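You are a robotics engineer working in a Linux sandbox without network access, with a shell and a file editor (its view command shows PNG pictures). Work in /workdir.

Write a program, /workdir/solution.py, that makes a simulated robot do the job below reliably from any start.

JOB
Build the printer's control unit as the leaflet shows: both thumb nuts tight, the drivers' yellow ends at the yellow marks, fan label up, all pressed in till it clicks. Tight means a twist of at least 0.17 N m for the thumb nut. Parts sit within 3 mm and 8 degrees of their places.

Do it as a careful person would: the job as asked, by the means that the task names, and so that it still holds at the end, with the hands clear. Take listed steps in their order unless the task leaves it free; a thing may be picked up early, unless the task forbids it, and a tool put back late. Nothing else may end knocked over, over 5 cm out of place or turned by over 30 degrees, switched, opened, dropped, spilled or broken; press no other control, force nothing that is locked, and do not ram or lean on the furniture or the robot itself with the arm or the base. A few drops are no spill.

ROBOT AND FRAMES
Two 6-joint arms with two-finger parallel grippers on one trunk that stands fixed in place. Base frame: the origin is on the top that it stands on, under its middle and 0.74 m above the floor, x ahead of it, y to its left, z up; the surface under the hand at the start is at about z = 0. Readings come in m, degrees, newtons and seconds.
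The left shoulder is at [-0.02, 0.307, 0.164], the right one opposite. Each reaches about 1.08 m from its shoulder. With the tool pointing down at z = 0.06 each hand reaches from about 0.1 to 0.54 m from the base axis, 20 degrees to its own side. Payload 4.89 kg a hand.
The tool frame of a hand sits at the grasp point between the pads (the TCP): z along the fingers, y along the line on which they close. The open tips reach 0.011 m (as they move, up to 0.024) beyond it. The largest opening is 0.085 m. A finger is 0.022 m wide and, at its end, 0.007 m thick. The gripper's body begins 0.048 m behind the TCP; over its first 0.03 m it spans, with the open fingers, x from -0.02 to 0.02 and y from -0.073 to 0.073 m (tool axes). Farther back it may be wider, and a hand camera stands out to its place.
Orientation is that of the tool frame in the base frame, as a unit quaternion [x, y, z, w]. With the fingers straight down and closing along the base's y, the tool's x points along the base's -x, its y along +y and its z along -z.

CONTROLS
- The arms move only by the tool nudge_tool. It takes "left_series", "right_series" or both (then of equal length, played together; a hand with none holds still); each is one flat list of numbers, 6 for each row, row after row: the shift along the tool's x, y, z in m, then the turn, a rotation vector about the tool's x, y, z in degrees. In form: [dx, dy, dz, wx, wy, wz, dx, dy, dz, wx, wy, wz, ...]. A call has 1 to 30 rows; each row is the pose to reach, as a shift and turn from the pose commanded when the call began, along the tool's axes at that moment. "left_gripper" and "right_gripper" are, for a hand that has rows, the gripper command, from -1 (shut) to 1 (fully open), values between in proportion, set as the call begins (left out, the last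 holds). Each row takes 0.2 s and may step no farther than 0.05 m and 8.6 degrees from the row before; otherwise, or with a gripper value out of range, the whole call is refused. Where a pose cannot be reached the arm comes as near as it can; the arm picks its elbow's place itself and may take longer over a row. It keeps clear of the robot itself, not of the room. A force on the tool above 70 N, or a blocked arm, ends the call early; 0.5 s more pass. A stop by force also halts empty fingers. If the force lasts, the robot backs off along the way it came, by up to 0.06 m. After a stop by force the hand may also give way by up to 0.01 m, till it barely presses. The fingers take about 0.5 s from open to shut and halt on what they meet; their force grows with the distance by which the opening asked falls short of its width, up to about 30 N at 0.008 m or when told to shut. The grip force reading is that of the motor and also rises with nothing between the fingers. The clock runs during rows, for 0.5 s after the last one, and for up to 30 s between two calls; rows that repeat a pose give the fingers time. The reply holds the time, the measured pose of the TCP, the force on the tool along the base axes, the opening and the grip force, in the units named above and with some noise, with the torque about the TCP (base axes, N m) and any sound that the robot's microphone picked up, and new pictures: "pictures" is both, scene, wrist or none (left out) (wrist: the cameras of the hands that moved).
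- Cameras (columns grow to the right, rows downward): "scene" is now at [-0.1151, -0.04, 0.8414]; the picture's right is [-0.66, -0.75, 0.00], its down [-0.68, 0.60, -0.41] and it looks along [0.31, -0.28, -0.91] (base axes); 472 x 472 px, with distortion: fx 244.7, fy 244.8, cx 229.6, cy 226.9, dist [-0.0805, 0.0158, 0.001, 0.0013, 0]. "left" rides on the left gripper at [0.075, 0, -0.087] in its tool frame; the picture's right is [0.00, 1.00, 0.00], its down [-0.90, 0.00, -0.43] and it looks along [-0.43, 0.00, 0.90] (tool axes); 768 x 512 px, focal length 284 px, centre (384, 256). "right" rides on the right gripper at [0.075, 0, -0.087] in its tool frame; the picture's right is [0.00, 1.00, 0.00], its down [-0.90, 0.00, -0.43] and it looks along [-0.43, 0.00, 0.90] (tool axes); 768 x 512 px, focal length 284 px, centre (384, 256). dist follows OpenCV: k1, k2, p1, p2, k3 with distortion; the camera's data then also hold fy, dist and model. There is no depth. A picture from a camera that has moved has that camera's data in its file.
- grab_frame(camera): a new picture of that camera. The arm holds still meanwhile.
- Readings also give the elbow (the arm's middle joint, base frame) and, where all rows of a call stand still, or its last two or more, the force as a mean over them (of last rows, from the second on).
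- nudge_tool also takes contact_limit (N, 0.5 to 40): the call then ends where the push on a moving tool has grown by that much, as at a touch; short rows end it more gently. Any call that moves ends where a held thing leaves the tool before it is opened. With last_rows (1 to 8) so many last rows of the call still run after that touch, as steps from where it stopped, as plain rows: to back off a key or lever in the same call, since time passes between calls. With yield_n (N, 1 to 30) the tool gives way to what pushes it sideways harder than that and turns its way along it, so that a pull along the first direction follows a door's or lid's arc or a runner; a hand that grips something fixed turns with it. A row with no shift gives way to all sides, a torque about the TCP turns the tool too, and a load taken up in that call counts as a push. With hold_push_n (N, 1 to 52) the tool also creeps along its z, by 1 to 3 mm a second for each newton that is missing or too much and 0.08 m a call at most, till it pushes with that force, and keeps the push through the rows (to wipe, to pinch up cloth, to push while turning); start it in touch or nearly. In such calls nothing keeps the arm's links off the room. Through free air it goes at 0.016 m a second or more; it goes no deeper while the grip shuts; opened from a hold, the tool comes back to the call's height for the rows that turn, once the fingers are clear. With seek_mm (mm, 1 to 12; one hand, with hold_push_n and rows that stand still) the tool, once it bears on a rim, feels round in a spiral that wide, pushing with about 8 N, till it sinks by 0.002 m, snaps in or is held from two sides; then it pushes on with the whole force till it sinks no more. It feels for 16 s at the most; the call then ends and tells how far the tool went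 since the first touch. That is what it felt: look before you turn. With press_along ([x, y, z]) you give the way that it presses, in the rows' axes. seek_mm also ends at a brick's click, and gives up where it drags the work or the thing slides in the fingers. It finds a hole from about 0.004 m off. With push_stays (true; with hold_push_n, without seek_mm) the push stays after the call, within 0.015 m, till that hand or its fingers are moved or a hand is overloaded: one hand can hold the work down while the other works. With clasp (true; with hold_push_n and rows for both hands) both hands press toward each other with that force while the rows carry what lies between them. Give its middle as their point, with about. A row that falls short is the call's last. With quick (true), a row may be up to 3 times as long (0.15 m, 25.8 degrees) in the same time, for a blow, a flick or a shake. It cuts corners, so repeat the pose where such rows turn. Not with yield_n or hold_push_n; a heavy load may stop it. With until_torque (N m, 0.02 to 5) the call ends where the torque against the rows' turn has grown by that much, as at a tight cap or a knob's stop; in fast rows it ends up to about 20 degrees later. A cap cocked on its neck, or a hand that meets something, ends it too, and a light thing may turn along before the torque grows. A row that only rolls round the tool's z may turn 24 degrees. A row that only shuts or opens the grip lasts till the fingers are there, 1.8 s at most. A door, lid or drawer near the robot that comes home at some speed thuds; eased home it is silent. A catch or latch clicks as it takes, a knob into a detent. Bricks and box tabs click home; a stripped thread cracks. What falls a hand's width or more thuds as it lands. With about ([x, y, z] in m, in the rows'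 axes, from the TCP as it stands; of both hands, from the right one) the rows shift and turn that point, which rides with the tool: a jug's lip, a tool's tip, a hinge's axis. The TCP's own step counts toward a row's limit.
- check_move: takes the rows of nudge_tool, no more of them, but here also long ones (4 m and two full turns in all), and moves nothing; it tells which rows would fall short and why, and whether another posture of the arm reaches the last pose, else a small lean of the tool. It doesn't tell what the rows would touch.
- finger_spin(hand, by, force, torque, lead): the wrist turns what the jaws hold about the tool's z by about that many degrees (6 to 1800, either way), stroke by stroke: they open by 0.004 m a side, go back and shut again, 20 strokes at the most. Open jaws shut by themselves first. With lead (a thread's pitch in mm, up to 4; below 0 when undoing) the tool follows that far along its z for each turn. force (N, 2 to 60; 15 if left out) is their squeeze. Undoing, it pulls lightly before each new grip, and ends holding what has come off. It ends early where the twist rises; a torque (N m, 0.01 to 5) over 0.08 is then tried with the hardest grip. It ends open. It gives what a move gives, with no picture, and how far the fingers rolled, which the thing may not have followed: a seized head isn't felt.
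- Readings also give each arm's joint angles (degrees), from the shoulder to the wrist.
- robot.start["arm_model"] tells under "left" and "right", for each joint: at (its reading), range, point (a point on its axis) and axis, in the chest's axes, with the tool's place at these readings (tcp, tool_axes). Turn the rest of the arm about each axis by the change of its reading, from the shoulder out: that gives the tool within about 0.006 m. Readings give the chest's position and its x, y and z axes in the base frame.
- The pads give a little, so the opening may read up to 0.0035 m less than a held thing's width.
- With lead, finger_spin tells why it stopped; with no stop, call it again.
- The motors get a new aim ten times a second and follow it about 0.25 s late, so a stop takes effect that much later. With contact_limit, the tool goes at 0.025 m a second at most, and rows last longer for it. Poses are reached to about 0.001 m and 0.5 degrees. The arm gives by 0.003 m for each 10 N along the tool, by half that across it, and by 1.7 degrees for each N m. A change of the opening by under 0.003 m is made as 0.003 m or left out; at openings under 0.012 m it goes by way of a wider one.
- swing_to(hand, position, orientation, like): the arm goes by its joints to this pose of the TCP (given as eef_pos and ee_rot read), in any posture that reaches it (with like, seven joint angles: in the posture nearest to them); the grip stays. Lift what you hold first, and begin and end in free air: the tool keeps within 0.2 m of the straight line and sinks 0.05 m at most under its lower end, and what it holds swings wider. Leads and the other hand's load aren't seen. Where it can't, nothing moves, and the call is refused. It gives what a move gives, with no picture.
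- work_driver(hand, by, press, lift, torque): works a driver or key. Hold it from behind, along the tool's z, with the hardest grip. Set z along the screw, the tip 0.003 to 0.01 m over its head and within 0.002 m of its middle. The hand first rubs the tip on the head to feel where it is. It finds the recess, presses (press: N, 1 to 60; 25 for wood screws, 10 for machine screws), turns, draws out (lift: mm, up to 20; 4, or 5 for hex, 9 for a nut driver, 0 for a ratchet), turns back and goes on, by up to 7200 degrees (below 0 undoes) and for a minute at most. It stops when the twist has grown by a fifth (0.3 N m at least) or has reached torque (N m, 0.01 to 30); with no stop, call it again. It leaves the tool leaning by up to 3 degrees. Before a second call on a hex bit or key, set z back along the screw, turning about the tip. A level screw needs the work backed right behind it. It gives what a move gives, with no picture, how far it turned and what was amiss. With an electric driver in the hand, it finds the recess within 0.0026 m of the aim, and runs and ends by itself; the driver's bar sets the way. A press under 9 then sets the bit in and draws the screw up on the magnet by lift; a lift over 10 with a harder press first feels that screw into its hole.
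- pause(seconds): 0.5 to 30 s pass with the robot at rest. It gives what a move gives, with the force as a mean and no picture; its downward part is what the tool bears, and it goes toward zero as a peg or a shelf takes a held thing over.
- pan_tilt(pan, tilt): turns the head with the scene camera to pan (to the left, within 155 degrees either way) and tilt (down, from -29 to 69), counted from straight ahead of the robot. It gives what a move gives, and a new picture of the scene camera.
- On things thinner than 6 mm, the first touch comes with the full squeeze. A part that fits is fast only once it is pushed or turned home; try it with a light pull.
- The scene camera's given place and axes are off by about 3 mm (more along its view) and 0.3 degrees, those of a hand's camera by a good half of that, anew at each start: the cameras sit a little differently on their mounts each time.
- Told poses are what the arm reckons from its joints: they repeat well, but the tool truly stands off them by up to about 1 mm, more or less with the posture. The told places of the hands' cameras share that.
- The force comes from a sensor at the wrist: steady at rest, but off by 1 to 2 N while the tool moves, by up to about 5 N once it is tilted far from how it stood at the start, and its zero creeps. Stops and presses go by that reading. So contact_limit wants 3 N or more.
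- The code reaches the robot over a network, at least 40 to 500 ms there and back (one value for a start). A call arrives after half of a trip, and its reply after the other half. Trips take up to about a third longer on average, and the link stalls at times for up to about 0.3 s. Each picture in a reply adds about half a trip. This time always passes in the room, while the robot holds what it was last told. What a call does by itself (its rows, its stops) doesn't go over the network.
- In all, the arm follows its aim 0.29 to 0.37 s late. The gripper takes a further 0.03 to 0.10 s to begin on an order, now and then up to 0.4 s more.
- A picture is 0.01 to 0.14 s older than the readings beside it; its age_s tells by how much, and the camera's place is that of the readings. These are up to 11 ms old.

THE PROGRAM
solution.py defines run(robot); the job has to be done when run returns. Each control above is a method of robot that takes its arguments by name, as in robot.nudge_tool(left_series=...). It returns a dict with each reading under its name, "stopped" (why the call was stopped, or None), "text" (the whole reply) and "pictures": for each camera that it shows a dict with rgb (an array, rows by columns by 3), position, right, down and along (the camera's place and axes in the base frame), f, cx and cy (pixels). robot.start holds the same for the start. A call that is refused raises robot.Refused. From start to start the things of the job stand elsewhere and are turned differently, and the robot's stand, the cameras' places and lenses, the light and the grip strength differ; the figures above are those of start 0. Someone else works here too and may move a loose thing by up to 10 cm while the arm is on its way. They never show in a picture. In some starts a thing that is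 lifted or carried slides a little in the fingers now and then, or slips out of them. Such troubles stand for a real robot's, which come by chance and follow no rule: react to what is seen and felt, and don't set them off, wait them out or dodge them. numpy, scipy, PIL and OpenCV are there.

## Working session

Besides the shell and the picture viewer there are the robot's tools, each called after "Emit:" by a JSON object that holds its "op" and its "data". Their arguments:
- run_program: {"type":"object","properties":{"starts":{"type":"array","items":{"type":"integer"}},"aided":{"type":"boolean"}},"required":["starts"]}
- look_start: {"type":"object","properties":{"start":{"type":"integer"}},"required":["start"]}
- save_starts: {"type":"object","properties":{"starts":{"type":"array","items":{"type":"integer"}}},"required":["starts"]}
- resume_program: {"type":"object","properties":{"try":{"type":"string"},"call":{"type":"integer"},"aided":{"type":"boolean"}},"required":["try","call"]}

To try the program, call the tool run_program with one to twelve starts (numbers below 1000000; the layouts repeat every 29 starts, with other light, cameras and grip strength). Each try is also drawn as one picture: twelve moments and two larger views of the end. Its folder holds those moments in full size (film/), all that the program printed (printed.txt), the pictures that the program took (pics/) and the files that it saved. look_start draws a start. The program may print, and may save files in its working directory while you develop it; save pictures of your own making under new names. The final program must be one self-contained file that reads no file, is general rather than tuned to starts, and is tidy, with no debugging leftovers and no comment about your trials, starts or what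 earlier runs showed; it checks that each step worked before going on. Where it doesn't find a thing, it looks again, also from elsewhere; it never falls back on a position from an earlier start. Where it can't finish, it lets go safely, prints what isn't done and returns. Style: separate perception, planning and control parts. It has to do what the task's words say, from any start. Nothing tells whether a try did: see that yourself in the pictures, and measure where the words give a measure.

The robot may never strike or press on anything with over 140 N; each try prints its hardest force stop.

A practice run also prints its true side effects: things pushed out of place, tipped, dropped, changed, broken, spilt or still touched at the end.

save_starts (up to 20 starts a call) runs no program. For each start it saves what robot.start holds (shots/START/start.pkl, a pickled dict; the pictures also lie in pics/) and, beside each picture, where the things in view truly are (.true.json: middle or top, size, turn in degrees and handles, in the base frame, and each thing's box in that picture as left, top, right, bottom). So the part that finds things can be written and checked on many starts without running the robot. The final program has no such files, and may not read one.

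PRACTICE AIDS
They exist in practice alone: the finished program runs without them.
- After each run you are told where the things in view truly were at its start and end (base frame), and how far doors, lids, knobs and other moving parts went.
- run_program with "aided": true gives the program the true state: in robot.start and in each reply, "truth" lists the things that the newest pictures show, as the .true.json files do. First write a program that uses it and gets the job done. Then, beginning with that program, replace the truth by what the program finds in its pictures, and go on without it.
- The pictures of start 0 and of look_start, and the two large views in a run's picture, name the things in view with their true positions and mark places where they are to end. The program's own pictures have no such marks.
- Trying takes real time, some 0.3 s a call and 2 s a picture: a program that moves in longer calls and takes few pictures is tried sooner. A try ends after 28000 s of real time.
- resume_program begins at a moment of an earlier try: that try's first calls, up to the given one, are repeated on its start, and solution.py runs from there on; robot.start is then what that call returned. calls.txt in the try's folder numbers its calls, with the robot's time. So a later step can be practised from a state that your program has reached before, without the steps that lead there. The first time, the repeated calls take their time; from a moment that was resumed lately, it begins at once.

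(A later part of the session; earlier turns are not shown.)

```bash
cd /workdir && cat src/50_planning.py
```

```text
# =============================================================================
# Planning: free space, grasps, transfers and routes
# =============================================================================

class Terrain:
    """How high the things on the table stand, as maps that are grown by various radii."""
    FINE = MAP_CELL / 4

    def __init__(self, clutter, things):
        drawn = np.zeros(np.multiply(clutter.shape, 4), np.float32)
        tops = []
        for thing in things:
            for piece in thing.kind.shape.pieces:
                corners = apply(thing.frame, [(x, y, z) for z in (piece.z0, piece.z1) for x, y in piece.outline])
                tops.append((corners[:, 2].max(), (corners[:, :2] - MAP_LOW) / self.FINE - 0.5))
        for top, cells in sorted(tops, key=lambda entry: entry[0]):
            cv2.fillConvexPoly(drawn, cv2.convexHull(np.int32(cells[:, ::-1] * 16)), float(top), shift=4)
        fine = np.maximum(drawn, cv2.resize(clutter, drawn.shape[::-1], interpolation=cv2.INTER_NEAREST))
        self.coarse = cv2.dilate(fine, np.ones((4, 4)), anchor=(0, 0))[::4, ::4].copy()
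        self.maps = {'pads': (fine, self.FINE), 'body': (cv2.dilate(fine, np.ones((11, 11))), self.FINE),
                     'travel': (cv2.dilate(self.coarse, disc(5)), MAP_CELL),
                     'links': (cv2.dilate(self.coarse, disc(15)), MAP_CELL)}

    def room(self, points, layer):
        """How far the lowest of these points is above a map."""
        heights, cell = self.maps[layer]
        cells = np.clip((points[:, :2] - MAP_LOW) / cell, 0, np.subtract(heights.shape, 1)).astype(int)
        return float(np.min(points[:, 2] - heights[cells[:, 0], cells[:, 1]]))

    def room_at_work(self, tool, gap):
        pads, body = gripper_points(round(gap / MM))
        return min(self.room(apply(tool, pads), 'pads') - 0.3 * MM, self.room(apply(tool, body), 'body') - 2.5 * MM)

    def room_in_travel(self, tool, points):
        return self.room(apply(tool, points), 'travel') - 15 * MM

    def room_for_links(self, spheres):
        links = np.vstack(spheres[1:3])
        return self.room(links[:, :3] - UP * links[:, 3:], 'links')

    def free_spots(self, radius, near, count):
        """Places with bare table all round, spread out and the nearest to a point first."""
        room = ndimage.distance_transform_edt(self.coarse < 1 * MM) * MAP_CELL
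        cells = np.argwhere(room > radius)
        points = MAP_LOW + (cells + 0.5) * MAP_CELL
        cost = np.linalg.norm(points - near, axis=1) - 4 * np.minimum(room[tuple(cells.T)], radius + 0.05)
        cost[~inside_work_area(points, 0.05)] = np.inf
        spots = []
        while len(spots) < count and len(cost) and np.isfinite(cost.min()):
            spots.append(points[np.argmin(cost)])
            cost[np.linalg.norm(points - spots[-1], axis=1) < 0.07] = np.inf
        return spots


CAMERA_POST = np.array([(-0.09, 0, z, 0.085) for z in np.arange(0, 0.9, 0.06)] + [(0, 0, 0, 0.06), (0.05, 0, 0, 0.055)])


def sphere_room(a, b):
    return np.min(np.linalg.norm(a[:, None, :3] - b[:, :3], axis=2) - a[:, 3:] - b[:, 3])


def clear_of_robot(spheres, other_arm):
    """Whether an arm keeps clear of itself, the camera post and the other arm."""
    trunk, _, wrist, hand = spheres
    return (sphere_room(trunk, np.vstack([wrist, hand])) > 0 and sphere_room(np.vstack(spheres), CAMERA_POST) > 0
            and sphere_room(np.vstack(spheres), other_arm) > 0.02)


Grasp = namedtuple('Grasp', 'frame width area')
SIDE_ROOM, RELEASE_ROOM, HOVER = 4 * MM, 2.5 * MM, 40 * MM


def pad_position(kind, handle, approach, floors):
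    """Fingertip positions, the best first, at which a pad covers much of a handle, keeps above
    the floors (up, level) and misses the rest of the part; with the area covered."""
    axis, plane = handle.axis, [1 - handle.axis, 2]
    basis = np.array([approach[plane], (-approach[2], approach[plane[0]])])

    def grid(low, high, steps):
        return np.stack(np.meshgrid(*np.linspace(low, high, steps).T), -1).reshape(-1, 2)

    def covered(points, margin):
        along, across = np.moveaxis(np.float32(points @ basis.T) - np.float32(tips @ basis.T)[:, None], -1, 0)
        along, across = along - margin, np.abs(across) - PAD_WIDTH / 2 - margin
        return (along < 0) & (across < 0) & (along + across < -0.6 * PAD_CORNER)

    low, high = handle.low[plane], handle.high[plane]
    tips = grid(low - 10 * MM, high + 10 * MM, 56)
    for up, level in floors:
        tips = tips[tips @ up[plane] + np.min(pad_outline(0) @ basis @ up[plane]) > level]
    for piece in kind.shape.pieces:
        a, b = np.append(piece.outline.min(0), piece.z0), np.append(piece.outline.max(0), piece.z1)
        if any(a[axis] < end and b[axis] > start for start, end in (
                (handle.low[axis] - 15 * MM, handle.low[axis] - 0.3 * MM),
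                (handle.high[axis] + 0.3 * MM, handle.high[axis] + 15 * MM))):
            tips = tips[~covered(grid(a[plane], b[plane], 9), 1 * MM).any(1)]
    if not len(tips):
        return []
    area = covered(grid(low + (high - low) / 24, high - (high - low) / 24, 12), 0).mean(1) * np.prod(high - low)
    depth, offset = basis @ (tips - (low + high) / 2).T
    order = np.argsort(-np.minimum(area, 3.5e-4) / 3e-4 + 8 * depth + 12 * np.abs(offset))
    return [(tips[i], area[i]) for i in order[:150:3] if area[i] > 30 * MM ** 2]


def pierces(shape, points):
    """Whether any of the points lies in or next to one of a shape's pieces."""
    low = np.array([(*piece.outline.min(0), piece.z0) for piece in shape.pieces]) - 2 * MM
    high = np.array([(*piece.outline.max(0), piece.z1) for piece in shape.pieces]) + 2 * MM
    near = points[np.all((points > low.min(0)) & (points < high.max(0)), 1)][:, None]
    return bool(np.any(np.all((near > low) & (near < high), 2)))


@functools.cache
def grasps_between(kind, source, target):
    """Grasps that suit a part on two floors, each given as (up in the part's frame, level)."""
    floors = [(np.array(up), level) for up, level in (source, target)]
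    found = []
    for handle in kind.handles:
        closing = np.eye(3)[handle.axis]
        first, second = (up for up, _ in floors)
        swing = np.arctan2(np.cross(first, second) @ closing, first @ second)
        if max(abs(first @ closing), abs(second @ closing)) > 0.05 or abs(swing) > 130 * DEG:
            continue
        tilts = (np.array([0, 20, -20, 35, -35]) * DEG if abs(swing) < 10 * DEG
                 else swing - np.sign(swing) * np.array([28, 35, 42, 49, 56]) * DEG)
        width = handle.high[handle.axis] - handle.low[handle.axis]
        body = gripper_points(round((width + 2 * SIDE_ROOM) / MM))[1]
        for tilt in tilts:
            approach = -turn(handle.axis, tilt) @ first
            positions = pad_position(kind, handle, approach, floors)
            for flip in (1, -1):
                for position, area in positions:
                    tip = (handle.low + handle.high) / 2
                    tip[[1 - handle.axis, 2]] = position
                    frame = pose(tip - approach * fingertip_reach(width), axes_from(approach, flip * closing))
                    points = apply(frame, body)
                    if all(np.min(points @ up) > level + 2 * MM for up, level in floors) and not pierces(kind.shape, points):
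                        found.append(Grasp(frame, width, area))
                        break
    return found


def table_floor(kind, frame):
    """The floor that the table makes under a part, raised by a little room for the fingers."""
    up = np.round(frame[2, :3], 2)
    up = unit(max(((rest @ twin)[2, :3] for rest in kind.rests for twin in kind.twins), key=up.dot))
    thickness = np.ptp(kind.shape.vertices @ up)
    return tuple(np.round(up, 4)), round(np.min(kind.shape.vertices @ up) + min(0.14 * thickness, 1.5 * MM), 5)


def lean_of(tool):
    return np.arccos(np.clip(-tool[2, 2], -1, 1))


Transfer = namedtuple('Transfer', 'arm grasp target final short cost')


class TransferPlanner:
    """Finds the next pick and place that brings a part nearer to its seat. A part that can't go
    there at once is set down in between, turned or stood up, or where the other arm reaches it."""
    HEADINGS = np.arange(12) * 30 * DEG

    def __init__(self, arms, terrain, kind, seat):
        self.arms, self.terrain, self.kind, self.seat = arms, terrain, kind, seat
        self.known = {}

    def room(self, arm, tool, gap):
        """The room under an arm that works at this pose; -inf where it can't get there from above."""
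        key = arm.name, tool.round(5).tobytes(), gap
            self.known[key] = -np.inf
            low, high = (arm.chain.solve(shifted(tool, UP * lift), 6 * DEG) for lift in (0, 2 * HOVER))
            if low is not None and high is not None and np.abs(high - low).max() < 45 * DEG:
                room, spheres = self.terrain.room_at_work(tool, gap), arm.chain.spheres(low)
                if (room > -self.kind.travel and self.terrain.room_for_links(spheres) > 0
                        and all(clear_of_robot(s, arm.other.parked) for s in (spheres, arm.chain.spheres(high)))):
                    self.known[key] = room

    def picks(self, source, floor):
        for grasp in grasps_between(self.kind, table_floor(self.kind, source), floor):
            for arm in self.arms:
                if self.room(arm, source @ grasp.frame, grasp.width + 2 * SIDE_ROOM) >= 0:
                    yield arm, grasp

    def strain(self, grasp, *places):
        """A cost for small contact areas and for leaning."""
        return 25 * MM ** 2 / grasp.area + 0.4 * max(lean_of(place @ grasp.frame) for place in places)

    def into_seat(self, source):
        found = []
        for arm, grasp in self.picks(source, ((0, 0, 1), self.kind.floor)):
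            for twin in self.kind.twins:
                target = self.seat @ twin
                short = max(-self.room(arm, target @ grasp.frame, grasp.width + 2 * RELEASE_ROOM), 0)
                if short <= (self.kind.travel - 3.5 * MM if self.kind in PRESSED_KINDS else 0):
                    cost = self.strain(grasp, source, target) + lean_of(target @ grasp.frame) + 0.3 * (short > 0)
                    found.append(Transfer(arm, grasp, target, True, short, cost))
        return sorted(found, key=lambda transfer: transfer.cost)

    def via_table(self, source, spots, stops):
        """Transfers to the table from which the seat takes at most `stops` more set-downs."""
        options = []
        for rest in self.kind.firm_rests:
            for twin in self.kind.twins[:4]:
                for arm, grasp in self.picks(source, table_floor(self.kind, rest @ twin)):
                    options.append((self.strain(grasp, source, rest @ twin), arm, grasp, rest @ twin))
        options.sort(key=lambda option: option[0])
        for spot in spots:
            found = []
            for cost, arm, grasp, rest in options:
                for heading in self.HEADINGS:
                    target = flat_pose(*spot, 0, heading) @ rest
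                    if self.room(arm, target @ grasp.frame, grasp.width + 2 * SIDE_ROOM) >= 0:
                        onward = self.cost_to_go(target, spots, stops)
                        turning = 0.1 * angle_between(source, target)
                        found.append(Transfer(arm, grasp, target, False, 0, cost + onward + turning))
            yield from sorted((t for t in found if np.isfinite(t.cost)), key=lambda transfer: transfer.cost)[:3]

    def cost_to_go(self, source, spots, stops):
        key = source.round(4).tobytes(), stops
            nearby = sorted(spots, key=lambda spot: np.linalg.norm(spot - source[:2, 3]))[:1]
            onward = self.via_table(source, nearby, stops - 1) if stops else iter(self.into_seat(source))
            self.known[key] = getattr(next(onward, None), 'cost', np.inf)

    def transfers(self, source):
        """Next transfers, those with the fewest set-downs first."""
        yield from self.into_seat(source)
        between = (2 * source[:2, 3] + self.seat[:2, 3]) / 3
        spots = self.terrain.free_spots(self.kind.shape.radius + 15 * MM, between, 10)
        for stops in (0, 1):
            yield from self.via_table(source, spots, stops)


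PRESSED_KINDS = DRIVER, RADIO, RELAY, TERMINAL, RED_FUSE, BLUE_FUSE


def upper_envelope(values):
    """The lowest concave sequence that is nowhere under the values."""
    out = np.array(values, float)
    for i, j in itertools.combinations(range(len(out)), 2):
        out[i:j + 1] = np.maximum(out[i:j + 1], np.linspace(values[i], values[j], j - i + 1))
    return out


def plan_route(chain, start, goal, terrain, points, other_arm):
    """Tool poses from over the start to over the goal, straight or round the arm's base, and
    lifted where they have to be; or None. The points stand for the hand and what it holds."""
    def sweep(first, last, straight):
        count = int(np.max(np.abs(last - first) * (3, 3, 3, 2, 2, 1)) / (9 * DEG)) + 2
        tools = [chain.tool(q) for q in np.linspace(first, last, count)]
        line = np.linspace(tools[0][:3, 3], tools[-1][:3, 3], count)
        return [pose(position, tool[:3, :3]) for position, tool in zip(line, tools)] if straight else tools

    def lift_for(tool):
        q = chain.solve(tool)
        links = terrain.room_for_links(chain.spheres(q)) - 10 * MM if q is not None else 0
        return max(-terrain.room_in_travel(tool, points), -links, 0)

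    def lifted(tools):
        lifts = upper_envelope([lift_for(tool) for tool in tools])
        tools = [shifted(tool, UP * lift) for tool, lift in zip(tools, lifts)]
        joints = [chain.solve(tool) for tool in tools]
        if any(q is None for q in joints) or np.abs(np.diff(joints, axis=0)).max() > 30 * DEG:
            return None
        return tools if all(clear_of_robot(chain.spheres(q), other_arm) for q in joints[1:-1]) else None

    first, last = (chain.solve(shifted(tool, UP * lift_for(tool))) for tool in (start, goal))
    if first is None or last is None:
        return None
    middle = (first + last) / 2
    detours = [np.array([heading, lift * DEG, elbow * DEG, (lift + elbow) * DEG, 90 * DEG, middle[5]])
               for lift, elbow in ((-5, 115), (-15, 110), (5, 95), (-5, 85)) for heading in (middle[0], 0)]
    routes = itertools.chain(
        (sweep(first, last, straight) for straight in (True, False)),
        (sweep(first, detour, straight) + sweep(detour, last, straight)[1:]
         for detour in detours for straight in (True, False)))
    return next(filter(None, map(lifted, routes)), None)


def hand_pose(position, heading, tilt=0.0):
    """The fingers pointing down; at heading 0 the camera is on the robot's side."""
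    return pose(position, turn(2, heading) @ np.diag([-1.0, 1, -1]) @ turn(1, tilt))


SURVEY_VIEWS = [(name, hand_pose((x, y, 0.3), heading * DEG, tilt * DEG)) for name, x, y, heading, tilt in (
    ('left', 0.5, 0.0, 0, 0), ('left', 0.2, 0.0, 0, 0), ('left', 0.3, 0.1, -90, 20), ('left', 0.5, 0.2, 45, 20),
    ('right', 0.4, -0.2, 45, 20), ('right', 0.4, -0.5, -45, 20), ('right', 0.4, -0.7, -45, 20),
    ('right', 0.5, -0.8, 45, 20), ('right', 0.3, -0.9, -90, 20))]


def views_of(point, reach, arms, terrain, avoid=None):
    """(arm, tool) from which a camera sees a point from about this far above, the handiest first.
    With `avoid`, the camera keeps away from that position."""
    options = []
    for arm, heading, tilt, slant in itertools.product(arms, np.arange(12) * 30 * DEG, (0, 25, -25), (12, 28)):
        tool = hand_pose((0, 0, 0), heading, tilt * DEG)
        ray = tool[:3, :3] @ turn(1, -slant * DEG)[:, 2]
        tool = shifted(tool, point - reach * ray - apply(tool, arm.camera.mount[:3, 3]))
        q = arm.chain.solve(tool, 8 * DEG)
        if q is not None and (avoid is None or np.linalg.norm(point - reach * ray - avoid) > 0.4 * reach):
            lift = max(-terrain.room_in_travel(tool, np.vstack(gripper_points(85))), 0)
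            cost = 2 * np.arccos(-ray[2]) + 0.01 * abs(tilt) + 25 * lift + 0.3 * np.abs(q - arm.joints).max()
            options.append((cost + 0.5 * (not arm.other.is_parked()), arm, shifted(tool, UP * lift)))
    for _, arm, tool in sorted(options, key=lambda option: option[0]):
        q = arm.chain.solve(tool, 8 * DEG)
        if q is not None and terrain.room_for_links(arm.chain.spheres(q)) > 0:
            if clear_of_robot(arm.chain.spheres(q), arm.other.parked):
                yield arm, tool
```

```bash
cd /workdir && cat src/60_control.py dev/guard.py dev/lib.py dev/x5.py dev/vw.py dev/truth.py
```

```text
# =============================================================================
# Control: moving the arms and reading their sensors
# =============================================================================

class Trouble(Exception):
    """A step didn't go as planned."""


def between(a, b, share):
    rotation = Rotation.from_rotvec(share * Rotation.from_matrix(a[:3, :3].T @ b[:3, :3]).as_rotvec())
    return pose(a[:3, 3] + share * (b[:3, 3] - a[:3, 3]), a[:3, :3] @ rotation.as_matrix())


def paced(path, stride, swing, eased=False):
    """Poses along a path (without its first one) that lie at most a stride and a swing apart."""
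    marks = np.cumsum([0] + [max(distance(a, b) / stride, angle_between(a, b) / swing) + 1e-9
                             for a, b in zip(path, path[1:])])
    count = int(marks[-1] * (1.34 if eased else 1)) + 1
    shares = np.arange(1, count + 1) / count
    if eased:
        shares = np.interp(shares, (0, 0.25, 0.75, 1), (0, 1 / 6, 5 / 6, 1))
    places = np.interp(shares * marks[-1], marks, np.arange(len(path)))
    firsts = np.minimum(places.astype(int), len(path) - 2)
    return [between(path[i], path[i + 1], place - i) for i, place in zip(firsts, places)]


class Arm:
    """One arm with its gripper and hand camera."""
    PARKED = {'left': (-35, -12, 105, 93, 90, 0), 'right': (-95, -12, 105, 93, 90, -40)}

    def __init__(self, robot, name):
        self.robot, self.name, self.other = robot, name, None
        self.chain = Chain(name, robot.start)
        self.park_joints = np.array(self.PARKED[name]) * DEG
        self.parked = np.vstack(self.chain.spheres(self.park_joints))
        self.read(robot.start)
        self.aim, self.heard = self.tool, []
        self.camera = HandCamera(Picture.from_reply(robot.start['pictures'][name]), self.tool, self.gap)

    def read(self, reply):
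        rotation = Rotation.from_quat(reply[self.name + '_ee_rot']).as_matrix()
        self.tool = pose(reply[self.name + '_eef_pos'], rotation)
        self.joints = np.delete(reply[self.name + '_joint angles'], 2) * DEG
        self.gap = reply[self.name + '_finger_gap']
        self.force = np.array(reply[self.name + '_ft_force'])
        self.reply = reply

    def call(self, control, **arguments):
        try:
            self.read(getattr(self.robot, control)(**arguments))
        except self.robot.Refused as refusal:
            raise Trouble(f'{control} was refused: {refusal}') from refusal
        self.heard.append(self.reply['text'])

    def spheres(self):
        return np.vstack(self.chain.spheres(self.joints))

    def is_parked(self):
        return np.abs(self.joints - self.park_joints).max() < 5 * DEG

    def follow(self, tools, gap=None, look=False, **options):
        """Send the tool through these poses; tells whether it went through all of them."""
        if gap is not None:
            options[self.name + '_gripper'] = float(np.clip(2 * gap / FULL_GAP - 1, -1, 1))
        while tools:
            moves = [inverse(self.aim) @ tool for tool in tools[:30]]
            moves = list(itertools.takewhile(lambda move: angle_between(move, np.eye(4)) < 160 * DEG, moves))
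            rows = [(*move[:3, 3], *Rotation.from_matrix(move[:3, :3]).as_rotvec(degrees=True)) for move in moves]
            goal, tools = tools[len(moves) - 1], tools[len(moves):]
            if look and not tools:
                options['pictures'] = 'wrist'
            self.call('nudge_tool', **{self.name + '_series': np.ravel(rows).tolist()}, **options)
            arrived = distance(goal, self.tool) < 2 * MM and angle_between(goal, self.tool) < 1 * DEG
            self.aim = between(goal, self.tool, 0.5) if arrived and not self.reply['stopped'] else self.tool
            if self.reply['stopped'] or distance(goal, self.tool) > 15 * MM:
                return False
        return True

    def line(self, goal, stride=20 * MM, **options):
        return self.follow(paced([self.aim, goal], stride, 5 * DEG) + [goal], **options)

    def fly(self, legs, **options):
        """Go quickly along several paths in turn, with a short halt at the end of each."""
        tools = []
        for leg in legs:
            if len(leg) > 2 or distance(*leg) > 1 * MM or angle_between(*leg) > 1 * DEG:
                tools += paced(leg, 70 * MM, 16 * DEG, eased=True) + leg[-1:]
        goal = legs[-1][-1]
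        if not self.follow(tools + [goal], quick=True, **options) or angle_between(goal, self.tool) > 4 * DEG:
            raise Trouble(f'the {self.name} arm did not get there ({self.reply["stopped"]})')

    def grip(self, gap, **options):
        self.follow([self.aim], gap=gap, **options)

    def push(self, force, seek=0):
        """Press straight down; with seek (m), feel round for the hole first."""
        options = {'seek_mm': seek / MM} if seek else {}
        self.follow([self.aim] * 8, hold_push_n=force, press_along=(-self.aim[2, :3]).tolist(), **options)
        self.aim = self.tool

    def picture(self):
        """The newest picture of the hand camera; it is taken now unless the last move brought one."""
        if self.name not in self.reply['pictures']:
            self.call('grab_frame', camera=self.name)
        return self.camera.corrected(Picture.from_reply(self.reply['pictures'][self.name]), self.tool, self.gap)

    def travel(self, goal, terrain, load=None, gap=None, look=False):
        """Rise, cross over and come down at the goal. The load is points in the tool frame."""
        if not self.other.is_parked():
            self.other.cross(self.other.chain.tool(self.other.park_joints), terrain)
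        self.cross(goal, terrain, load, gap, look)

    def cross(self, goal, terrain, load=None, gap=None, look=False):
        gaps = {round(width / MM) for width in (self.gap, self.gap if gap is None or load is not None else gap)}
        points = np.vstack([part for width in gaps for part in gripper_points(width)])[::3]
        points = points if load is None else np.vstack([points, load])
        route = plan_route(self.chain, self.aim, goal, terrain, points, self.other.spheres())
        if route is None:
            raise Trouble(f'no way for the {self.name} arm')
        legs = [[self.aim, route[0]], route, [route[-1], goal]]
        if gap is not None and gap > self.gap + 3 * MM and distance(self.aim, route[0]) > 2 * MM:
            self.fly(legs[:1])
            legs = legs[1:]
        self.fly(legs, gap=gap, look=look)


import time, pickle, sys, traceback
class Guard:
    def __init__(s,r,calls,wall):
        s.r=r; s.left=calls; s.t0=time.time(); s.wall=wall; s.start=r.start; s.Refused=r.Refused; s.n=0; s.truth=r.start.get('truth'); s.clock=0
        s.f=open('calls.log','w')
    def __getattr__(s,n):
        def f(**k):
            s.left-=1; s.n+=1
            if s.left<0 or time.time()-s.t0>s.wall: raise SystemError('guard')
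            t=time.time(); o=getattr(s.r,n)(**k); s.clock=o.get('clock',s.clock)
            if o.get('truth'): s.truth=o['truth']
            kk={a:(f'{len(b)//6} rows '+str(np.round(b[-6:],4).tolist()) if a.endswith('series') else b) for a,b in k.items()}
            s.f.write(f'#{s.n} {n} {kk} wall {time.time()-t:.1f} total {time.time()-s.t0:.0f}\n'+'\n'.join('    '+l for l in o['text'].split('\n') if 'joint' not in l and 'elbow' not in l and 'chest' not in l and 'head pan' not in l)+'\n'); s.f.flush()
            return o
        return f
LOG=open('log.txt','w')
def log(*a):
    print(*a,file=LOG); LOG.flush()
np.set_printoptions(precision=4,suppress=True,linewidth=170)
def pack(p): return ((p.rgb*255+.5).astype(np.uint8),p.eye,p.focal,p.centre,p.usable)
import sys,json,glob,time,pickle,os
sys.path.insert(0,'/workdir/dev')
import vw
from truth import truth
for _f in sorted(glob.glob('/workdir/src/*.py')): exec(compile(open(_f).read(),_f,'exec'))
np.set_printoptions(precision=3,suppress=True,linewidth=170)
def start(k): return pickle.load(open(f'/workdir/shots/{k}/start.pkl','rb'))
def unpack(t): return Picture(t[0].astype(np.float32)/255,t[1],t[2],t[3],t[4])
def data(path): return [(tag,h,unpack(p),S,e) for tag,h,p,S,e in pickle.load(open(path,'rb'))]
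def u8(x): return (np.clip(x,0,1)*255).astype(np.uint8)
TRUTH={(0.31, -0.488): [('controller chassis', [0.31, -0.488, 0.02], [0.304, 0.146, 0.04], -90.0, 0), ('control board', [0.102, -0.225, 0.014], [0.17, 0.1, 0.028], -144.0, 0), ('stepper driver', [0.164, -0.6, 0.007], [0.015, 0.021, 0.024], 54.0, 97), ('stepper driver', [0.09, -0.649, 0.007], [0.015, 0.021, 0.024], 177.0, 97), ('stepper driver', [0.233, -0.733, 0.007], [0.015, 0.021, 0.024], -40.0, 97), ('stepper driver', [0.344, -0.743, 0.007], [0.015, 0.021, 0.024], -22.0, 97), ('terminal block', [0.393, -0.678, 0.007], [0.019, 0.013, 0.021], 54.0, 90), ('terminal block', [0.464, -0.522, 0.007], [0.019, 0.013, 0.021], 139.0, 90), ('terminal block', [0.402, -0.795, 0.007], [0.019, 0.013, 0.021], -58.0, 90), ('blade fuse', [0.431, -0.474, 0.003], [0.005, 0.019, 0.019], 175.0, 90), ('blade fuse', [0.628, -0.14, 0.003], [0.005, 0.019, 0.019], 82.0, 90), ('relay', [0.425, 0.007, 0.008], [0.02, 0.016, 0.024], 138.0, 90), ('radio module', [0.481, -0.183, 0.009], [0.024, 0.022, 0.038], -45.0, 100), ('thumb nut', [0.502, -0.359, 0.009], [0.024, 0.024, 0.018], -114.0, 0), ('thumb nut', [0.448, -0.303, 0.009], [0.024, 0.024, 0.018], -28.0, 0), ('fan bridge', [0.464, -0.669, 0.032], [0.052, 0.128, 0.064], -1.0, 0)], (0.269, -0.082): [('controller chassis', [0.269, -0.082, 0.02], [0.304, 0.146, 0.04], 83.0, 0), ('control board', [0.181, 0.228, 0.014], [0.17, 0.1, 0.028], -46.0, 0), ('stepper driver', [0.259, -0.309, 0.007], [0.015, 0.021, 0.024], 11.0, 97), ('terminal block', [0.347, -0.331, 0.007], [0.019, 0.013, 0.021], -153.0, 90), ('terminal block', [0.147, -0.134, 0.007], [0.019, 0.013, 0.021], -85.0, 90), ('terminal block', [0.144, -0.235, 0.007], [0.019, 0.013, 0.021], 144.0, 90), ('blade fuse', [0.317, 0.224, 0.003], [0.005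, 0.019, 0.019], -33.0, 90), ('blade fuse', [0.436, -0.116, 0.003], [0.005, 0.019, 0.019], 83.0, 90), ('relay', [0.323, 0.306, 0.008], [0.02, 0.016, 0.024], -148.0, 90), ('radio module', [0.436, 0.198, 0.009], [0.024, 0.022, 0.038], 42.0, 100), ('thumb nut', [0.445, -0.057, 0.009], [0.024, 0.024, 0.018], 121.0, 0), ('thumb nut', [0.42, 0.011, 0.009], [0.024, 0.024, 0.018], 34.0, 0), ('fan bridge', [0.512, -0.331, 0.026], [0.052, 0.128, 0.064], 85.0, 90), ('board fan', [0.441, -0.208, 0.008], [0.05, 0.05, 0.015], 55.0, 0), ('control unit leaflet', [0.595, -0.048, 0.133], [0.42, 0.193, 0.265], -90.0, 0), ('fuse stand', [0.353, 0.131, 0.006], [0.072, 0.04, 0.012], -90.0, 0)], (0.308, -0.548): [('controller chassis', [0.308, -0.548, 0.02], [0.304, 0.146, 0.04], -94.0, 0), ('control board', [0.189, -0.249, 0.014], [0.17, 0.1, 0.028], 66.0, 0), ('stepper driver', [0.225, -0.77, 0.007], [0.015, 0.021, 0.024], -111.0, 97), ('stepper driver', [0.228, -0.838, 0.007], [0.015, 0.021, 0.024], -9.0, 97), ('stepper driver', [0.161, -0.769, 0.007], [0.015, 0.021, 0.024], 34.0, 97), ('stepper driver', [0.327, -0.737, 0.007], [0.015, 0.021, 0.024], -165.0, 97), ('stepper driver', [0.268, -0.746, 0.007], [0.015, 0.021, 0.024], 173.0, 97), ('terminal block', [0.115, -0.724, 0.007], [0.019, 0.013, 0.021], 111.0, 90), ('terminal block', [0.426, -0.609, 0.007], [0.019, 0.013, 0.021], 147.0, 90), ('terminal block', [0.51, -0.887, 0.007], [0.019, 0.013, 0.021], 21.0, 90), ('blade fuse', [0.08, -0.539, 0.003], [0.005, 0.019, 0.019], 90.0, 90), ('blade fuse', [0.428, -0.465, 0.003], [0.005, 0.019, 0.019], 99.0, 90), ('relay', [0.377, -0.241, 0.008], [0.02, 0.016, 0.024], -116.0, 90), ('radio module', [0.336, -0.331, 0.009], [0.024, 0.022, 0.038], 92.0, 100), ('thumb nut', [0.469, -0.501, 0.009], [0.024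, 0.024, 0.018], 162.0, 0), ('thumb nut', [0.487, -0.436, 0.009], [0.024, 0.024, 0.018], 125.0, 0)], (0.327, -0.132): [('controller chassis', [0.327, -0.132, 0.02], [0.304, 0.146, 0.04], -92.0, 0), ('control board', [0.22, 0.215, 0.014], [0.17, 0.1, 0.028], 132.0, 0), ('stepper driver', [0.343, -0.348, 0.007], [0.015, 0.021, 0.024], -94.0, 97), ('stepper driver', [0.371, -0.386, 0.012], [0.015, 0.021, 0.024], -113.0, 0), ('terminal block', [0.342, -0.471, 0.007], [0.019, 0.013, 0.021], 67.0, 90), ('terminal block', [0.433, -0.461, 0.007], [0.019, 0.013, 0.021], 39.0, 90), ('blade fuse', [0.455, -0.245, 0.003], [0.005, 0.019, 0.019], 110.0, 90), ('relay', [0.274, 0.086, 0.008], [0.02, 0.016, 0.024], -128.0, 90), ('radio module', [0.16, -0.068, 0.009], [0.024, 0.022, 0.038], 68.0, 100), ('thumb nut', [0.501, -0.106, 0.009], [0.024, 0.024, 0.018], 21.0, 0), ('thumb nut', [0.507, 0.1, 0.009], [0.024, 0.024, 0.018], 140.0, 0), ('fan bridge', [0.527, -0.407, 0.026], [0.052, 0.128, 0.064], 163.0, 90), ('board fan', [0.464, -0.175, 0.008], [0.05, 0.05, 0.015], -81.0, 0), ('control unit leaflet', [0.647, -0.1, 0.133], [0.42, 0.193, 0.265], -91.0, 0), ('fuse stand', [0.403, 0.081, 0.006], [0.072, 0.04, 0.012], -90.0, 0)], (0.21, -0.311): [('controller chassis', [0.21, -0.311, 0.02], [0.304, 0.146, 0.04], 91.0, 0), ('control board', [0.148, -0.039, 0.014], [0.17, 0.1, 0.028], -110.0, 0), ('stepper driver', [0.207, -0.501, 0.007], [0.015, 0.021, 0.024], 177.0, 97), ('stepper driver', [0.326, -0.489, 0.012], [0.015, 0.021, 0.024], -102.0, 0), ('stepper driver', [0.238, -0.653, 0.007], [0.015, 0.021, 0.024], 118.0, 97), ('stepper driver', [0.299, -0.544, 0.007], [0.015, 0.021, 0.024], -38.0, 97), ('stepper driver', [0.22, -0.602, 0.007], [0.015, 0.021, 0.024], 143.0, 97), ('terminal block',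 [0.337, -0.602, 0.007], [0.019, 0.013, 0.021], -92.0, 90), ('terminal block', [0.427, -0.3, 0.007], [0.019, 0.013, 0.021], -112.0, 90), ('terminal block', [0.439, -0.425, 0.007], [0.019, 0.013, 0.021], 148.0, 90), ('blade fuse', [0.471, -0.246, 0.003], [0.005, 0.019, 0.019], -80.0, 90), ('blade fuse', [0.559, -0.049, 0.003], [0.005, 0.019, 0.019], -143.0, 90), ('relay', [0.32, 0.029, 0.008], [0.02, 0.016, 0.024], 51.0, 90), ('radio module', [0.468, -0.17, 0.009], [0.024, 0.022, 0.038], -2.0, 100), ('thumb nut', [0.343, -0.403, 0.009], [0.024, 0.024, 0.018], -125.0, 0), ('thumb nut', [0.401, -0.219, 0.009], [0.024, 0.024, 0.018], 21.0, 0)], (0.273, -0.094): [('controller chassis', [0.273, -0.094, 0.02], [0.304, 0.146, 0.04], -90.0, 0), ('control board', [0.131, 0.222, 0.014], [0.17, 0.1, 0.028], -104.0, 0), ('stepper driver', [0.129, -0.262, 0.007], [0.015, 0.021, 0.024], 3.0, 97), ('stepper driver', [0.16, -0.204, 0.007], [0.015, 0.021, 0.024], 148.0, 97), ('terminal block', [0.12, -0.14, 0.007], [0.019, 0.013, 0.021], 32.0, 90), ('terminal block', [0.404, -0.253, 0.007], [0.019, 0.013, 0.021], -175.0, 90), ('blade fuse', [0.33, 0.247, 0.003], [0.005, 0.019, 0.019], -95.0, 90), ('relay', [0.143, 0.043, 0.008], [0.02, 0.016, 0.024], 72.0, 90), ('radio module', [0.445, 0.242, 0.009], [0.024, 0.022, 0.038], 131.0, 100), ('thumb nut', [0.39, -0.063, 0.009], [0.024, 0.024, 0.018], -42.0, 0), ('thumb nut', [0< truncated 14121 characters >ver', [0.221, -0.29, 0.007], [0.015, 0.021, 0.024], -33.0, 97), ('terminal block', [0.398, -0.313, 0.007], [0.019, 0.013, 0.021], 33.0, 90), ('terminal block', [0.409, -0.387, 0.007], [0.019, 0.013, 0.021], -153.0, 90), ('terminal block', [0.344, -0.378, 0.007], [0.019, 0.013, 0.021], -91.0, 90), ('blade fuse', [0.5, 0.058, 0.003], [0.005, 0.019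, 0.019], -94.0, 90), ('blade fuse', [0.33, 0.258, 0.003], [0.005, 0.019, 0.019], -2.0, 90), ('relay', [0.434, 0.368, 0.008], [0.02, 0.016, 0.024], -174.0, 90), ('radio module', [0.233, 0.358, 0.009], [0.024, 0.022, 0.038], -59.0, 100), ('thumb nut', [0.474, 0.008, 0.009], [0.024, 0.024, 0.018], -97.0, 0), ('thumb nut', [0.441, -0.045, 0.009], [0.024, 0.024, 0.018], -10.0, 0), ('fan bridge', [0.521, -0.354, 0.026], [0.052, 0.128, 0.064], -114.0, 90)], (0.257, -0.586): [('controller chassis', [0.257, -0.586, 0.02], [0.304, 0.146, 0.04], -93.0, 0), ('control board', [0.173, -0.197, 0.014], [0.17, 0.1, 0.028], -98.0, 0), ('stepper driver', [0.112, -0.813, 0.007], [0.015, 0.021, 0.024], 160.0, 97), ('stepper driver', [0.209, -0.878, 0.012], [0.015, 0.021, 0.024], -98.0, 0), ('stepper driver', [0.061, -0.8, 0.007], [0.015, 0.021, 0.024], -15.0, 97), ('stepper driver', [0.397, -0.748, 0.007], [0.015, 0.021, 0.024], -76.0, 97), ('stepper driver', [0.302, -0.839, 0.007], [0.015, 0.021, 0.024], -63.0, 97), ('terminal block', [0.105, -0.6, 0.007], [0.019, 0.013, 0.021], 87.0, 90), ('terminal block', [0.371, -0.861, 0.007], [0.019, 0.013, 0.021], -135.0, 90), ('terminal block', [0.428, -0.666, 0.007], [0.019, 0.013, 0.021], 109.0, 90), ('blade fuse', [0.128, -0.51, 0.003], [0.005, 0.019, 0.019], -62.0, 90), ('radio module', [0.381, -0.241, 0.009], [0.024, 0.022, 0.038], -145.0, 100), ('thumb nut', [0.423, -0.518, 0.009], [0.024, 0.024, 0.018], -53.0, 0), ('thumb nut', [0.427, -0.462, 0.009], [0.024, 0.024, 0.018], 115.0, 0), ('fan bridge', [0.503, -0.845, 0.026], [0.052, 0.128, 0.064], -43.0, 90), ('board fan', [0.396, -0.589, 0.008], [0.05, 0.05, 0.015], 150.0, 0)], (0.259, -0.101): [('controller chassis', [0.259, -0.101, 0.02], [0.304, 0.146, 0.04], -75.0, 0), ('control board', [0.172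, 0.207, 0.014], [0.17, 0.1, 0.028], 125.0, 0), ('stepper driver', [0.291, -0.324, 0.012], [0.015, 0.021, 0.024], -80.0, 0), ('stepper driver', [0.116, -0.25, 0.007], [0.015, 0.021, 0.024], 177.0, 97), ('stepper driver', [0.34, -0.375, 0.007], [0.015, 0.021, 0.024], -61.0, 97), ('stepper driver', [0.317, -0.434, 0.007], [0.015, 0.021, 0.024], -164.0, 97), ('terminal block', [0.398, -0.331, 0.007], [0.019, 0.013, 0.021], 80.0, 90), ('terminal block', [0.472, -0.42, 0.007], [0.019, 0.013, 0.021], 39.0, 90), ('terminal block', [0.454, -0.231, 0.007], [0.019, 0.013, 0.021], -134.0, 90), ('blade fuse', [0.43, -0.275, 0.003], [0.005, 0.019, 0.019], -51.0, 90), ('blade fuse', [0.367, 0.265, 0.003], [0.005, 0.019, 0.019], -158.0, 90), ('relay', [0.452, 0.214, 0.008], [0.02, 0.016, 0.024], 68.0, 90), ('radio module', [0.484, 0.114, 0.009], [0.024, 0.022, 0.038], 127.0, 100), ('thumb nut', [0.513, -0.064, 0.009], [0.024, 0.024, 0.018], 132.0, 0), ('thumb nut', [0.435, 0.021, 0.009], [0.024, 0.024, 0.018], 178.0, 0), ('fan bridge', [0.557, -0.375, 0.026], [0.052, 0.128, 0.064], 1.0, 90)], (0.323, -0.144): [('controller chassis', [0.323, -0.144, 0.02], [0.304, 0.146, 0.04], -90.0, 0), ('control board', [0.245, 0.154, 0.014], [0.17, 0.1, 0.028], 173.0, 0), ('stepper driver', [0.322, -0.372, 0.007], [0.015, 0.021, 0.024], 75.0, 97), ('stepper driver', [0.164, -0.304, 0.007], [0.015, 0.021, 0.024], -143.0, 97), ('stepper driver', [0.19, -0.425, 0.007], [0.015, 0.021, 0.024], 84.0, 97), ('stepper driver', [0.226, -0.357, 0.007], [0.015, 0.021, 0.024], 82.0, 97), ('stepper driver', [0.19, -0.477, 0.007], [0.015, 0.021, 0.024], 125.0, 97), ('terminal block', [0.166, -0.201, 0.007], [0.019, 0.013, 0.021], 107.0, 90), ('terminal block', [0.375, -0.338, 0.007], [0.019, 0.013, 0.021], -65.0,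 90), ('terminal block', [0.217, -0.296, 0.007], [0.019, 0.013, 0.021], 133.0, 90), ('blade fuse', [0.468, -0.055, 0.003], [0.005, 0.019, 0.019], 34.0, 90), ('blade fuse', [0.49, 0.084, 0.003], [0.005, 0.019, 0.019], -102.0, 90), ('relay', [0.546, 0.171, 0.008], [0.02, 0.016, 0.024], -168.0, 90), ('radio module', [0.26, 0.053, 0.009], [0.024, 0.022, 0.038], 50.0, 100), ('thumb nut', [0.447, 0.011, 0.009], [0.024, 0.024, 0.018], -170.0, 0), ('thumb nut', [0.448, -0.108, 0.009], [0.024, 0.024, 0.018], 151.0, 0)], (0.241, -0.362): [('controller chassis', [0.241, -0.362, 0.02], [0.304, 0.146, 0.04], -90.0, 0), ('control board', [0.062, -0.131, 0.014], [0.17, 0.1, 0.028], -175.0, 0), ('stepper driver', [0.21, -0.601, 0.007], [0.015, 0.021, 0.024], 93.0, 97), ('stepper driver', [0.287, -0.605, 0.007], [0.015, 0.021, 0.024], 91.0, 97), ('stepper driver', [0.263, -0.741, 0.007], [0.015, 0.021, 0.024], -31.0, 97), ('terminal block', [0.407, -0.326, 0.007], [0.019, 0.013, 0.021], -78.0, 90), ('terminal block', [0.435, -0.598, 0.007], [0.019, 0.013, 0.021], 51.0, 90), ('terminal block', [0.354, -0.422, 0.007], [0.019, 0.013, 0.021], -162.0, 90), ('blade fuse', [0.426, -0.07, 0.003], [0.005, 0.019, 0.019], -178.0, 90), ('relay', [0.313, -0.081, 0.008], [0.02, 0.016, 0.024], 129.0, 90), ('radio module', [0.389, 0.022, 0.009], [0.024, 0.022, 0.038], 9.0, 100), ('thumb nut', [0.459, -0.335, 0.009], [0.024, 0.024, 0.018], 2.0, 0), ('thumb nut', [0.413, -0.215, 0.009], [0.024, 0.024, 0.018], 97.0, 0), ('fan bridge', [0.409, -0.7, 0.026], [0.052, 0.128, 0.064], 118.0, 90), ('board fan', [0.405, -0.493, 0.008], [0.05, 0.05, 0.015], 4.0, 0)], (0.307, -0.539): [('controller chassis', [0.307, -0.539, 0.02], [0.304, 0.146, 0.04], -93.0, 0), ('control board', [0.235, -0.274, 0.014], [0.17, 0.1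, 0.028], 16.0, 0), ('stepper driver', [0.174, -0.638, 0.007], [0.015, 0.021, 0.024], 22.0, 97), ('stepper driver', [0.117, -0.657, 0.007], [0.015, 0.021, 0.024], 63.0, 97), ('stepper driver', [0.121, -0.856, 0.007], [0.015, 0.021, 0.024], -150.0, 97), ('stepper driver', [0.264, -0.746, 0.007], [0.015, 0.021, 0.024], -77.0, 97), ('stepper driver', [0.376, -0.85, 0.007], [0.015, 0.021, 0.024], -19.0, 97), ('terminal block', [0.386, -0.725, 0.007], [0.019, 0.013, 0.021], -108.0, 90), ('terminal block', [0.579, -0.79, 0.007], [0.019, 0.013, 0.021], -129.0, 90), ('terminal block', [0.315, -0.806, 0.007], [0.019, 0.013, 0.021], 168.0, 90), ('blade fuse', [0.438, -0.192, 0.003], [0.005, 0.019, 0.019], 64.0, 90), ('relay', [0.351, -0.089, 0.008], [0.02, 0.016, 0.024], -70.0, 90), ('radio module', [0.45, -0.397, 0.009], [0.024, 0.022, 0.038], -75.0, 100), ('thumb nut', [0.473, -0.558, 0.009], [0.024, 0.024, 0.018], -70.0, 0), ('thumb nut', [0.429, -0.504, 0.009], [0.024, 0.024, 0.018], 93.0, 0), ('fan bridge', [0.468, -0.749, 0.032], [0.052, 0.128, 0.064], 0.0, 0)], (0.323, -0.544): [('controller chassis', [0.323, -0.544, 0.02], [0.304, 0.146, 0.04], -90.0, 0), ('control board', [0.145, -0.276, 0.014], [0.17, 0.1, 0.028], -2.0, 0), ('stepper driver', [0.281, -0.728, 0.012], [0.015, 0.021, 0.024], -66.0, 0), ('stepper driver', [0.245, -0.828, 0.007], [0.015, 0.021, 0.024], -40.0, 97), ('stepper driver', [0.158, -0.81, 0.007], [0.015, 0.021, 0.024], -82.0, 97), ('stepper driver', [0.352, -0.754, 0.012], [0.015, 0.021, 0.024], -84.0, 0), ('stepper driver', [0.34, -0.859, 0.007], [0.015, 0.021, 0.024], -41.0, 97), ('terminal block', [0.4, -0.858, 0.007], [0.019, 0.013, 0.021], -134.0, 90), ('terminal block', [0.101, -0.808, 0.007], [0.019, 0.013, 0.021], 166.0, 90), ('terminal block',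 [0.059, -0.729, 0.007], [0.019, 0.013, 0.021], -34.0, 90), ('blade fuse', [0.459, -0.456, 0.003], [0.005, 0.019, 0.019], 79.0, 90), ('relay', [0.214, -0.177, 0.008], [0.02, 0.016, 0.024], -129.0, 90), ('radio module', [0.482, -0.141, 0.009], [0.024, 0.022, 0.038], -73.0, 100), ('thumb nut', [0.509, -0.466, 0.009], [0.024, 0.024, 0.018], 35.0, 0), ('thumb nut', [0.517, -0.413, 0.009], [0.024, 0.024, 0.018], 168.0, 0), ('fan bridge', [0.195, -0.713, 0.026], [0.052, 0.128, 0.064], 10.0, 90)], (0.276, -0.361): [('controller chassis', [0.276, -0.361, 0.02], [0.304, 0.146, 0.04], -90.0, 0), ('control board', [0.178, -0.095, 0.014], [0.17, 0.1, 0.028], -155.0, 0), ('stepper driver', [0.189, -0.537, 0.007], [0.015, 0.021, 0.024], 82.0, 97), ('stepper driver', [0.321, -0.547, 0.007], [0.015, 0.021, 0.024], 176.0, 97), ('stepper driver', [0.176, -0.7, 0.007], [0.015, 0.021, 0.024], 162.0, 97), ('stepper driver', [0.346, -0.664, 0.007], [0.015, 0.021, 0.024], -80.0, 97), ('stepper driver', [0.2, -0.631, 0.007], [0.015, 0.021, 0.024], 111.0, 97), ('terminal block', [0.439, -0.504, 0.007], [0.019, 0.013, 0.021], 94.0, 90), ('terminal block', [0.335, -0.748, 0.007], [0.019, 0.013, 0.021], 86.0, 90), ('terminal block', [0.371, -0.594, 0.007], [0.019, 0.013, 0.021], -18.0, 90), ('blade fuse', [0.442, -0.59, 0.003], [0.005, 0.019, 0.019], 87.0, 90), ('blade fuse', [0.553, -0.007, 0.003], [0.005, 0.019, 0.019], 132.0, 90), ('relay', [0.486, -0.29, 0.008], [0.02, 0.016, 0.024], -146.0, 90), ('radio module', [0.464, -0.132, 0.009], [0.024, 0.022, 0.038], -63.0, 100), ('thumb nut', [0.423, -0.451, 0.009], [0.024, 0.024, 0.018], 107.0, 0), ('thumb nut', [0.427, -0.325, 0.009], [0.024, 0.024, 0.018], 162.0, 0)], (0.264, -0.377): [('controller chassis', [0.264, -0.377, 0.02], [0.304, 0.146, 0.04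], -87.0, 0), ('control board', [0.151, -0.022, 0.014], [0.17, 0.1, 0.028], 81.0, 0), ('stepper driver', [0.143, -0.591, 0.007], [0.015, 0.021, 0.024], 73.0, 97), ('stepper driver', [0.069, -0.578, 0.007], [0.015, 0.021, 0.024], -5.0, 97), ('stepper driver', [0.165, -0.754, 0.007], [0.015, 0.021, 0.024], 161.0, 97), ('stepper driver', [0.277, -0.593, 0.007], [0.015, 0.021, 0.024], 108.0, 97), ('stepper driver', [0.23, -0.64, 0.007], [0.015, 0.021, 0.024], 110.0, 97), ('terminal block', [0.392, -0.629, 0.007], [0.019, 0.013, 0.021], 118.0, 90), ('terminal block', [0.08, -0.71, 0.007], [0.019, 0.013, 0.021], 85.0, 90), ('terminal block', [0.343, -0.742, 0.007], [0.019, 0.013, 0.021], -177.0, 90), ('blade fuse', [0.435, -0.038, 0.003], [0.005, 0.019, 0.019], -118.0, 90), ('blade fuse', [0.274, -0.123, 0.003], [0.005, 0.019, 0.019], -119.0, 90), ('relay', [0.261, -0.078, 0.008], [0.02, 0.016, 0.024], 179.0, 90), ('radio module', [0.042, -0.245, 0.009], [0.024, 0.022, 0.038], -11.0, 100), ('thumb nut', [0.384, -0.33, 0.009], [0.024, 0.024, 0.018], -104.0, 0), ('thumb nut', [0.454, -0.348, 0.009], [0.024, 0.024, 0.018], -113.0, 0)], (0.219, -0.086): [('controller chassis', [0.219, -0.086, 0.02], [0.304, 0.146, 0.04], -90.0, 0), ('control board', [0.136, 0.236, 0.014], [0.17, 0.1, 0.028], -85.0, 0), ('stepper driver', [0.084, -0.185, 0.007], [0.015, 0.021, 0.024], 42.0, 97), ('stepper driver', [0.089, -0.279, 0.007], [0.015, 0.021, 0.024], -112.0, 97), ('terminal block', [0.391, -0.353, 0.007], [0.019, 0.013, 0.021], -159.0, 90), ('terminal block', [0.38, -0.312, 0.007], [0.019, 0.013, 0.021], -15.0, 90), ('terminal block', [0.317, -0.325, 0.007], [0.019, 0.013, 0.021], 111.0, 90), ('blade fuse', [0.474, 0.282, 0.003], [0.005, 0.019, 0.019], -61.0, 90), ('blade fuse', [0.448, 0.224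, 0.003], [0.005, 0.019, 0.019], 14.0, 90), ('relay', [0.514, 0.22, 0.008], [0.02, 0.016, 0.024], -60.0, 90), ('radio module', [0.324, 0.256, 0.009], [0.024, 0.022, 0.038], 97.0, 100), ('thumb nut', [0.361, 0.0, 0.009], [0.024, 0.024, 0.018], -10.0, 0), ('thumb nut', [0.418, 0.019, 0.009], [0.024, 0.024, 0.018], -39.0, 0), ('fan bridge', [0.53, -0.399, 0.026], [0.052, 0.128, 0.064], -41.0, 90), ('board fan', [0.374, -0.152, 0.008], [0.05, 0.05, 0.015], -161.0, 0), ('control unit leaflet', [0.572, -0.063, 0.133], [0.42, 0.193, 0.265], -88.0, 0)]}
def run(robot):
    robot=Guard(robot,150,700)
    ch=[t for t in robot.truth if t['name']=='controller chassis'][0]
    T=TRUTH[tuple(ch['centre'][:2])]
    arms={h:Arm(robot,h) for h in('left','right')}
    arms['left'].other=arms['right']; arms['right'].other=arms['left']
    X=MAP_LOW[0]+(np.arange(MAP_SHAPE[0])+.5)*MAP_CELL
    prior=np.float32(np.interp(X,[0.48,0.66,0.685,0.69],[0.07,0.27,0.27,1.0]))[:,None]*np.ones(MAP_SHAPE,np.float32)
    ter=Terrain(prior,[]); out=[]
    def save(tag,a,extra=None):
        out.append((tag,a.name,pack(a.picture()),np.vstack([*a.chain.spheres(a.joints)[:3],a.other.spheres()]),extra))
    for h,tool in SURVEY_VIEWS:
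        try:
            arms[h].travel(tool,ter,look=True); save('survey',arms[h])
        except Trouble as e: log('survey',h,e)
    log('survey done',robot.clock)
    ter=Terrain(np.where(prior>0.07,prior,0.042).astype(np.float32),[])
    seen=set()
    for t in sorted(T,key=lambda t:t[1][1]):
        if 'leaflet' in t[0] or 'stand' in t[0]: continue
        if t[0] in seen and t[0] not in('blade fuse',): continue
        seen.add(t[0])
        reach={'controller chassis':0.24,'control board':0.19,'fan bridge':0.22}.get(t[0],0.155)
        avoid=None
        for rep in range(2 if 'chassis' in t[0] else 1):
            for a,tool in itertools.islice(views_of(np.array(t[1]),reach,list(arms.values()),ter,avoid),3):
                try:
                    a.travel(tool,ter,look=True); save('close',a,t); avoid=a.picture().eye[:3,3]; break
                except Trouble as e: log(t[0],a.name,e)
            else: log('no view',t)
    pickle.dump(out,open('data.pkl','wb'))
    log('done',robot.clock,time.time()-robot.t0)
import cv2,numpy as np,json,sys,glob
def load(path):
    d=json.load(open(path[:-4]+'.json')); d={k:(np.array(v) if isinstance(v,list) else v) for k,v in d.items()}
    d['rgb']=cv2.imread(path)[:,:,::-1].copy(); return d
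def proj(c,P):
    P=np.asarray(P,float)-c['position']; z=P@c['along']
    return np.stack([c['cx']+c['f']*(P@c['right'])/z,c['cy']+c['f']*(P@c['down'])/z],-1)
def crop(c,P,half,scale):
    u,v=proj(c,P); 
    M=np.array([[scale,0,-(u-half)*scale],[0,scale,-(v-half)*scale]])
    return cv2.warpAffine(c['rgb'],M,(int(2*half*scale),)*2,flags=cv2.INTER_CUBIC)
def ortho(c,centre,yaw,w,h,res,z):
    a=np.radians(yaw); ex=np.array([np.cos(a),np.sin(a),0]); ey=np.array([-np.sin(a),np.cos(a),0])
    X,Y=np.meshgrid(np.arange(-w/2,w/2,res),np.arange(h/2,-h/2,-res))
    P=np.array([centre[0],centre[1],z])+X[...,None]*ex+Y[...,None]*ey
    uv=proj(c,P).astype(np.float32)
    return cv2.remap(c['rgb'],uv[...,0],uv[...,1],cv2.INTER_CUBIC)
def save(name,im,gamma=1.0):
    if gamma!=1: im=(255*(im/255.)**gamma).astype(np.uint8)
    cv2.imwrite('/workdir/v/'+name+'.png',np.ascontiguousarray(im[:,:,::-1]))
def grid(ims,n):
    ims=list(ims)
    while len(ims)%n: ims.append(np.zeros_like(ims[0]))
    return np.vstack([np.hstack(ims[i:i+n]) for i in range(0,len(ims),n)])
import json,glob,collections
def truth(k):
    out={}
    for f in glob.glob(f'/workdir/shots/{k}/pics/*.true.json'):
        d=json.load(open(f)); d=d['things'] if isinstance(d,dict) and 'things' in d else d
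        for t in d: out[t['name'],tuple(t['centre'])]=t
    return list(out.values())
```

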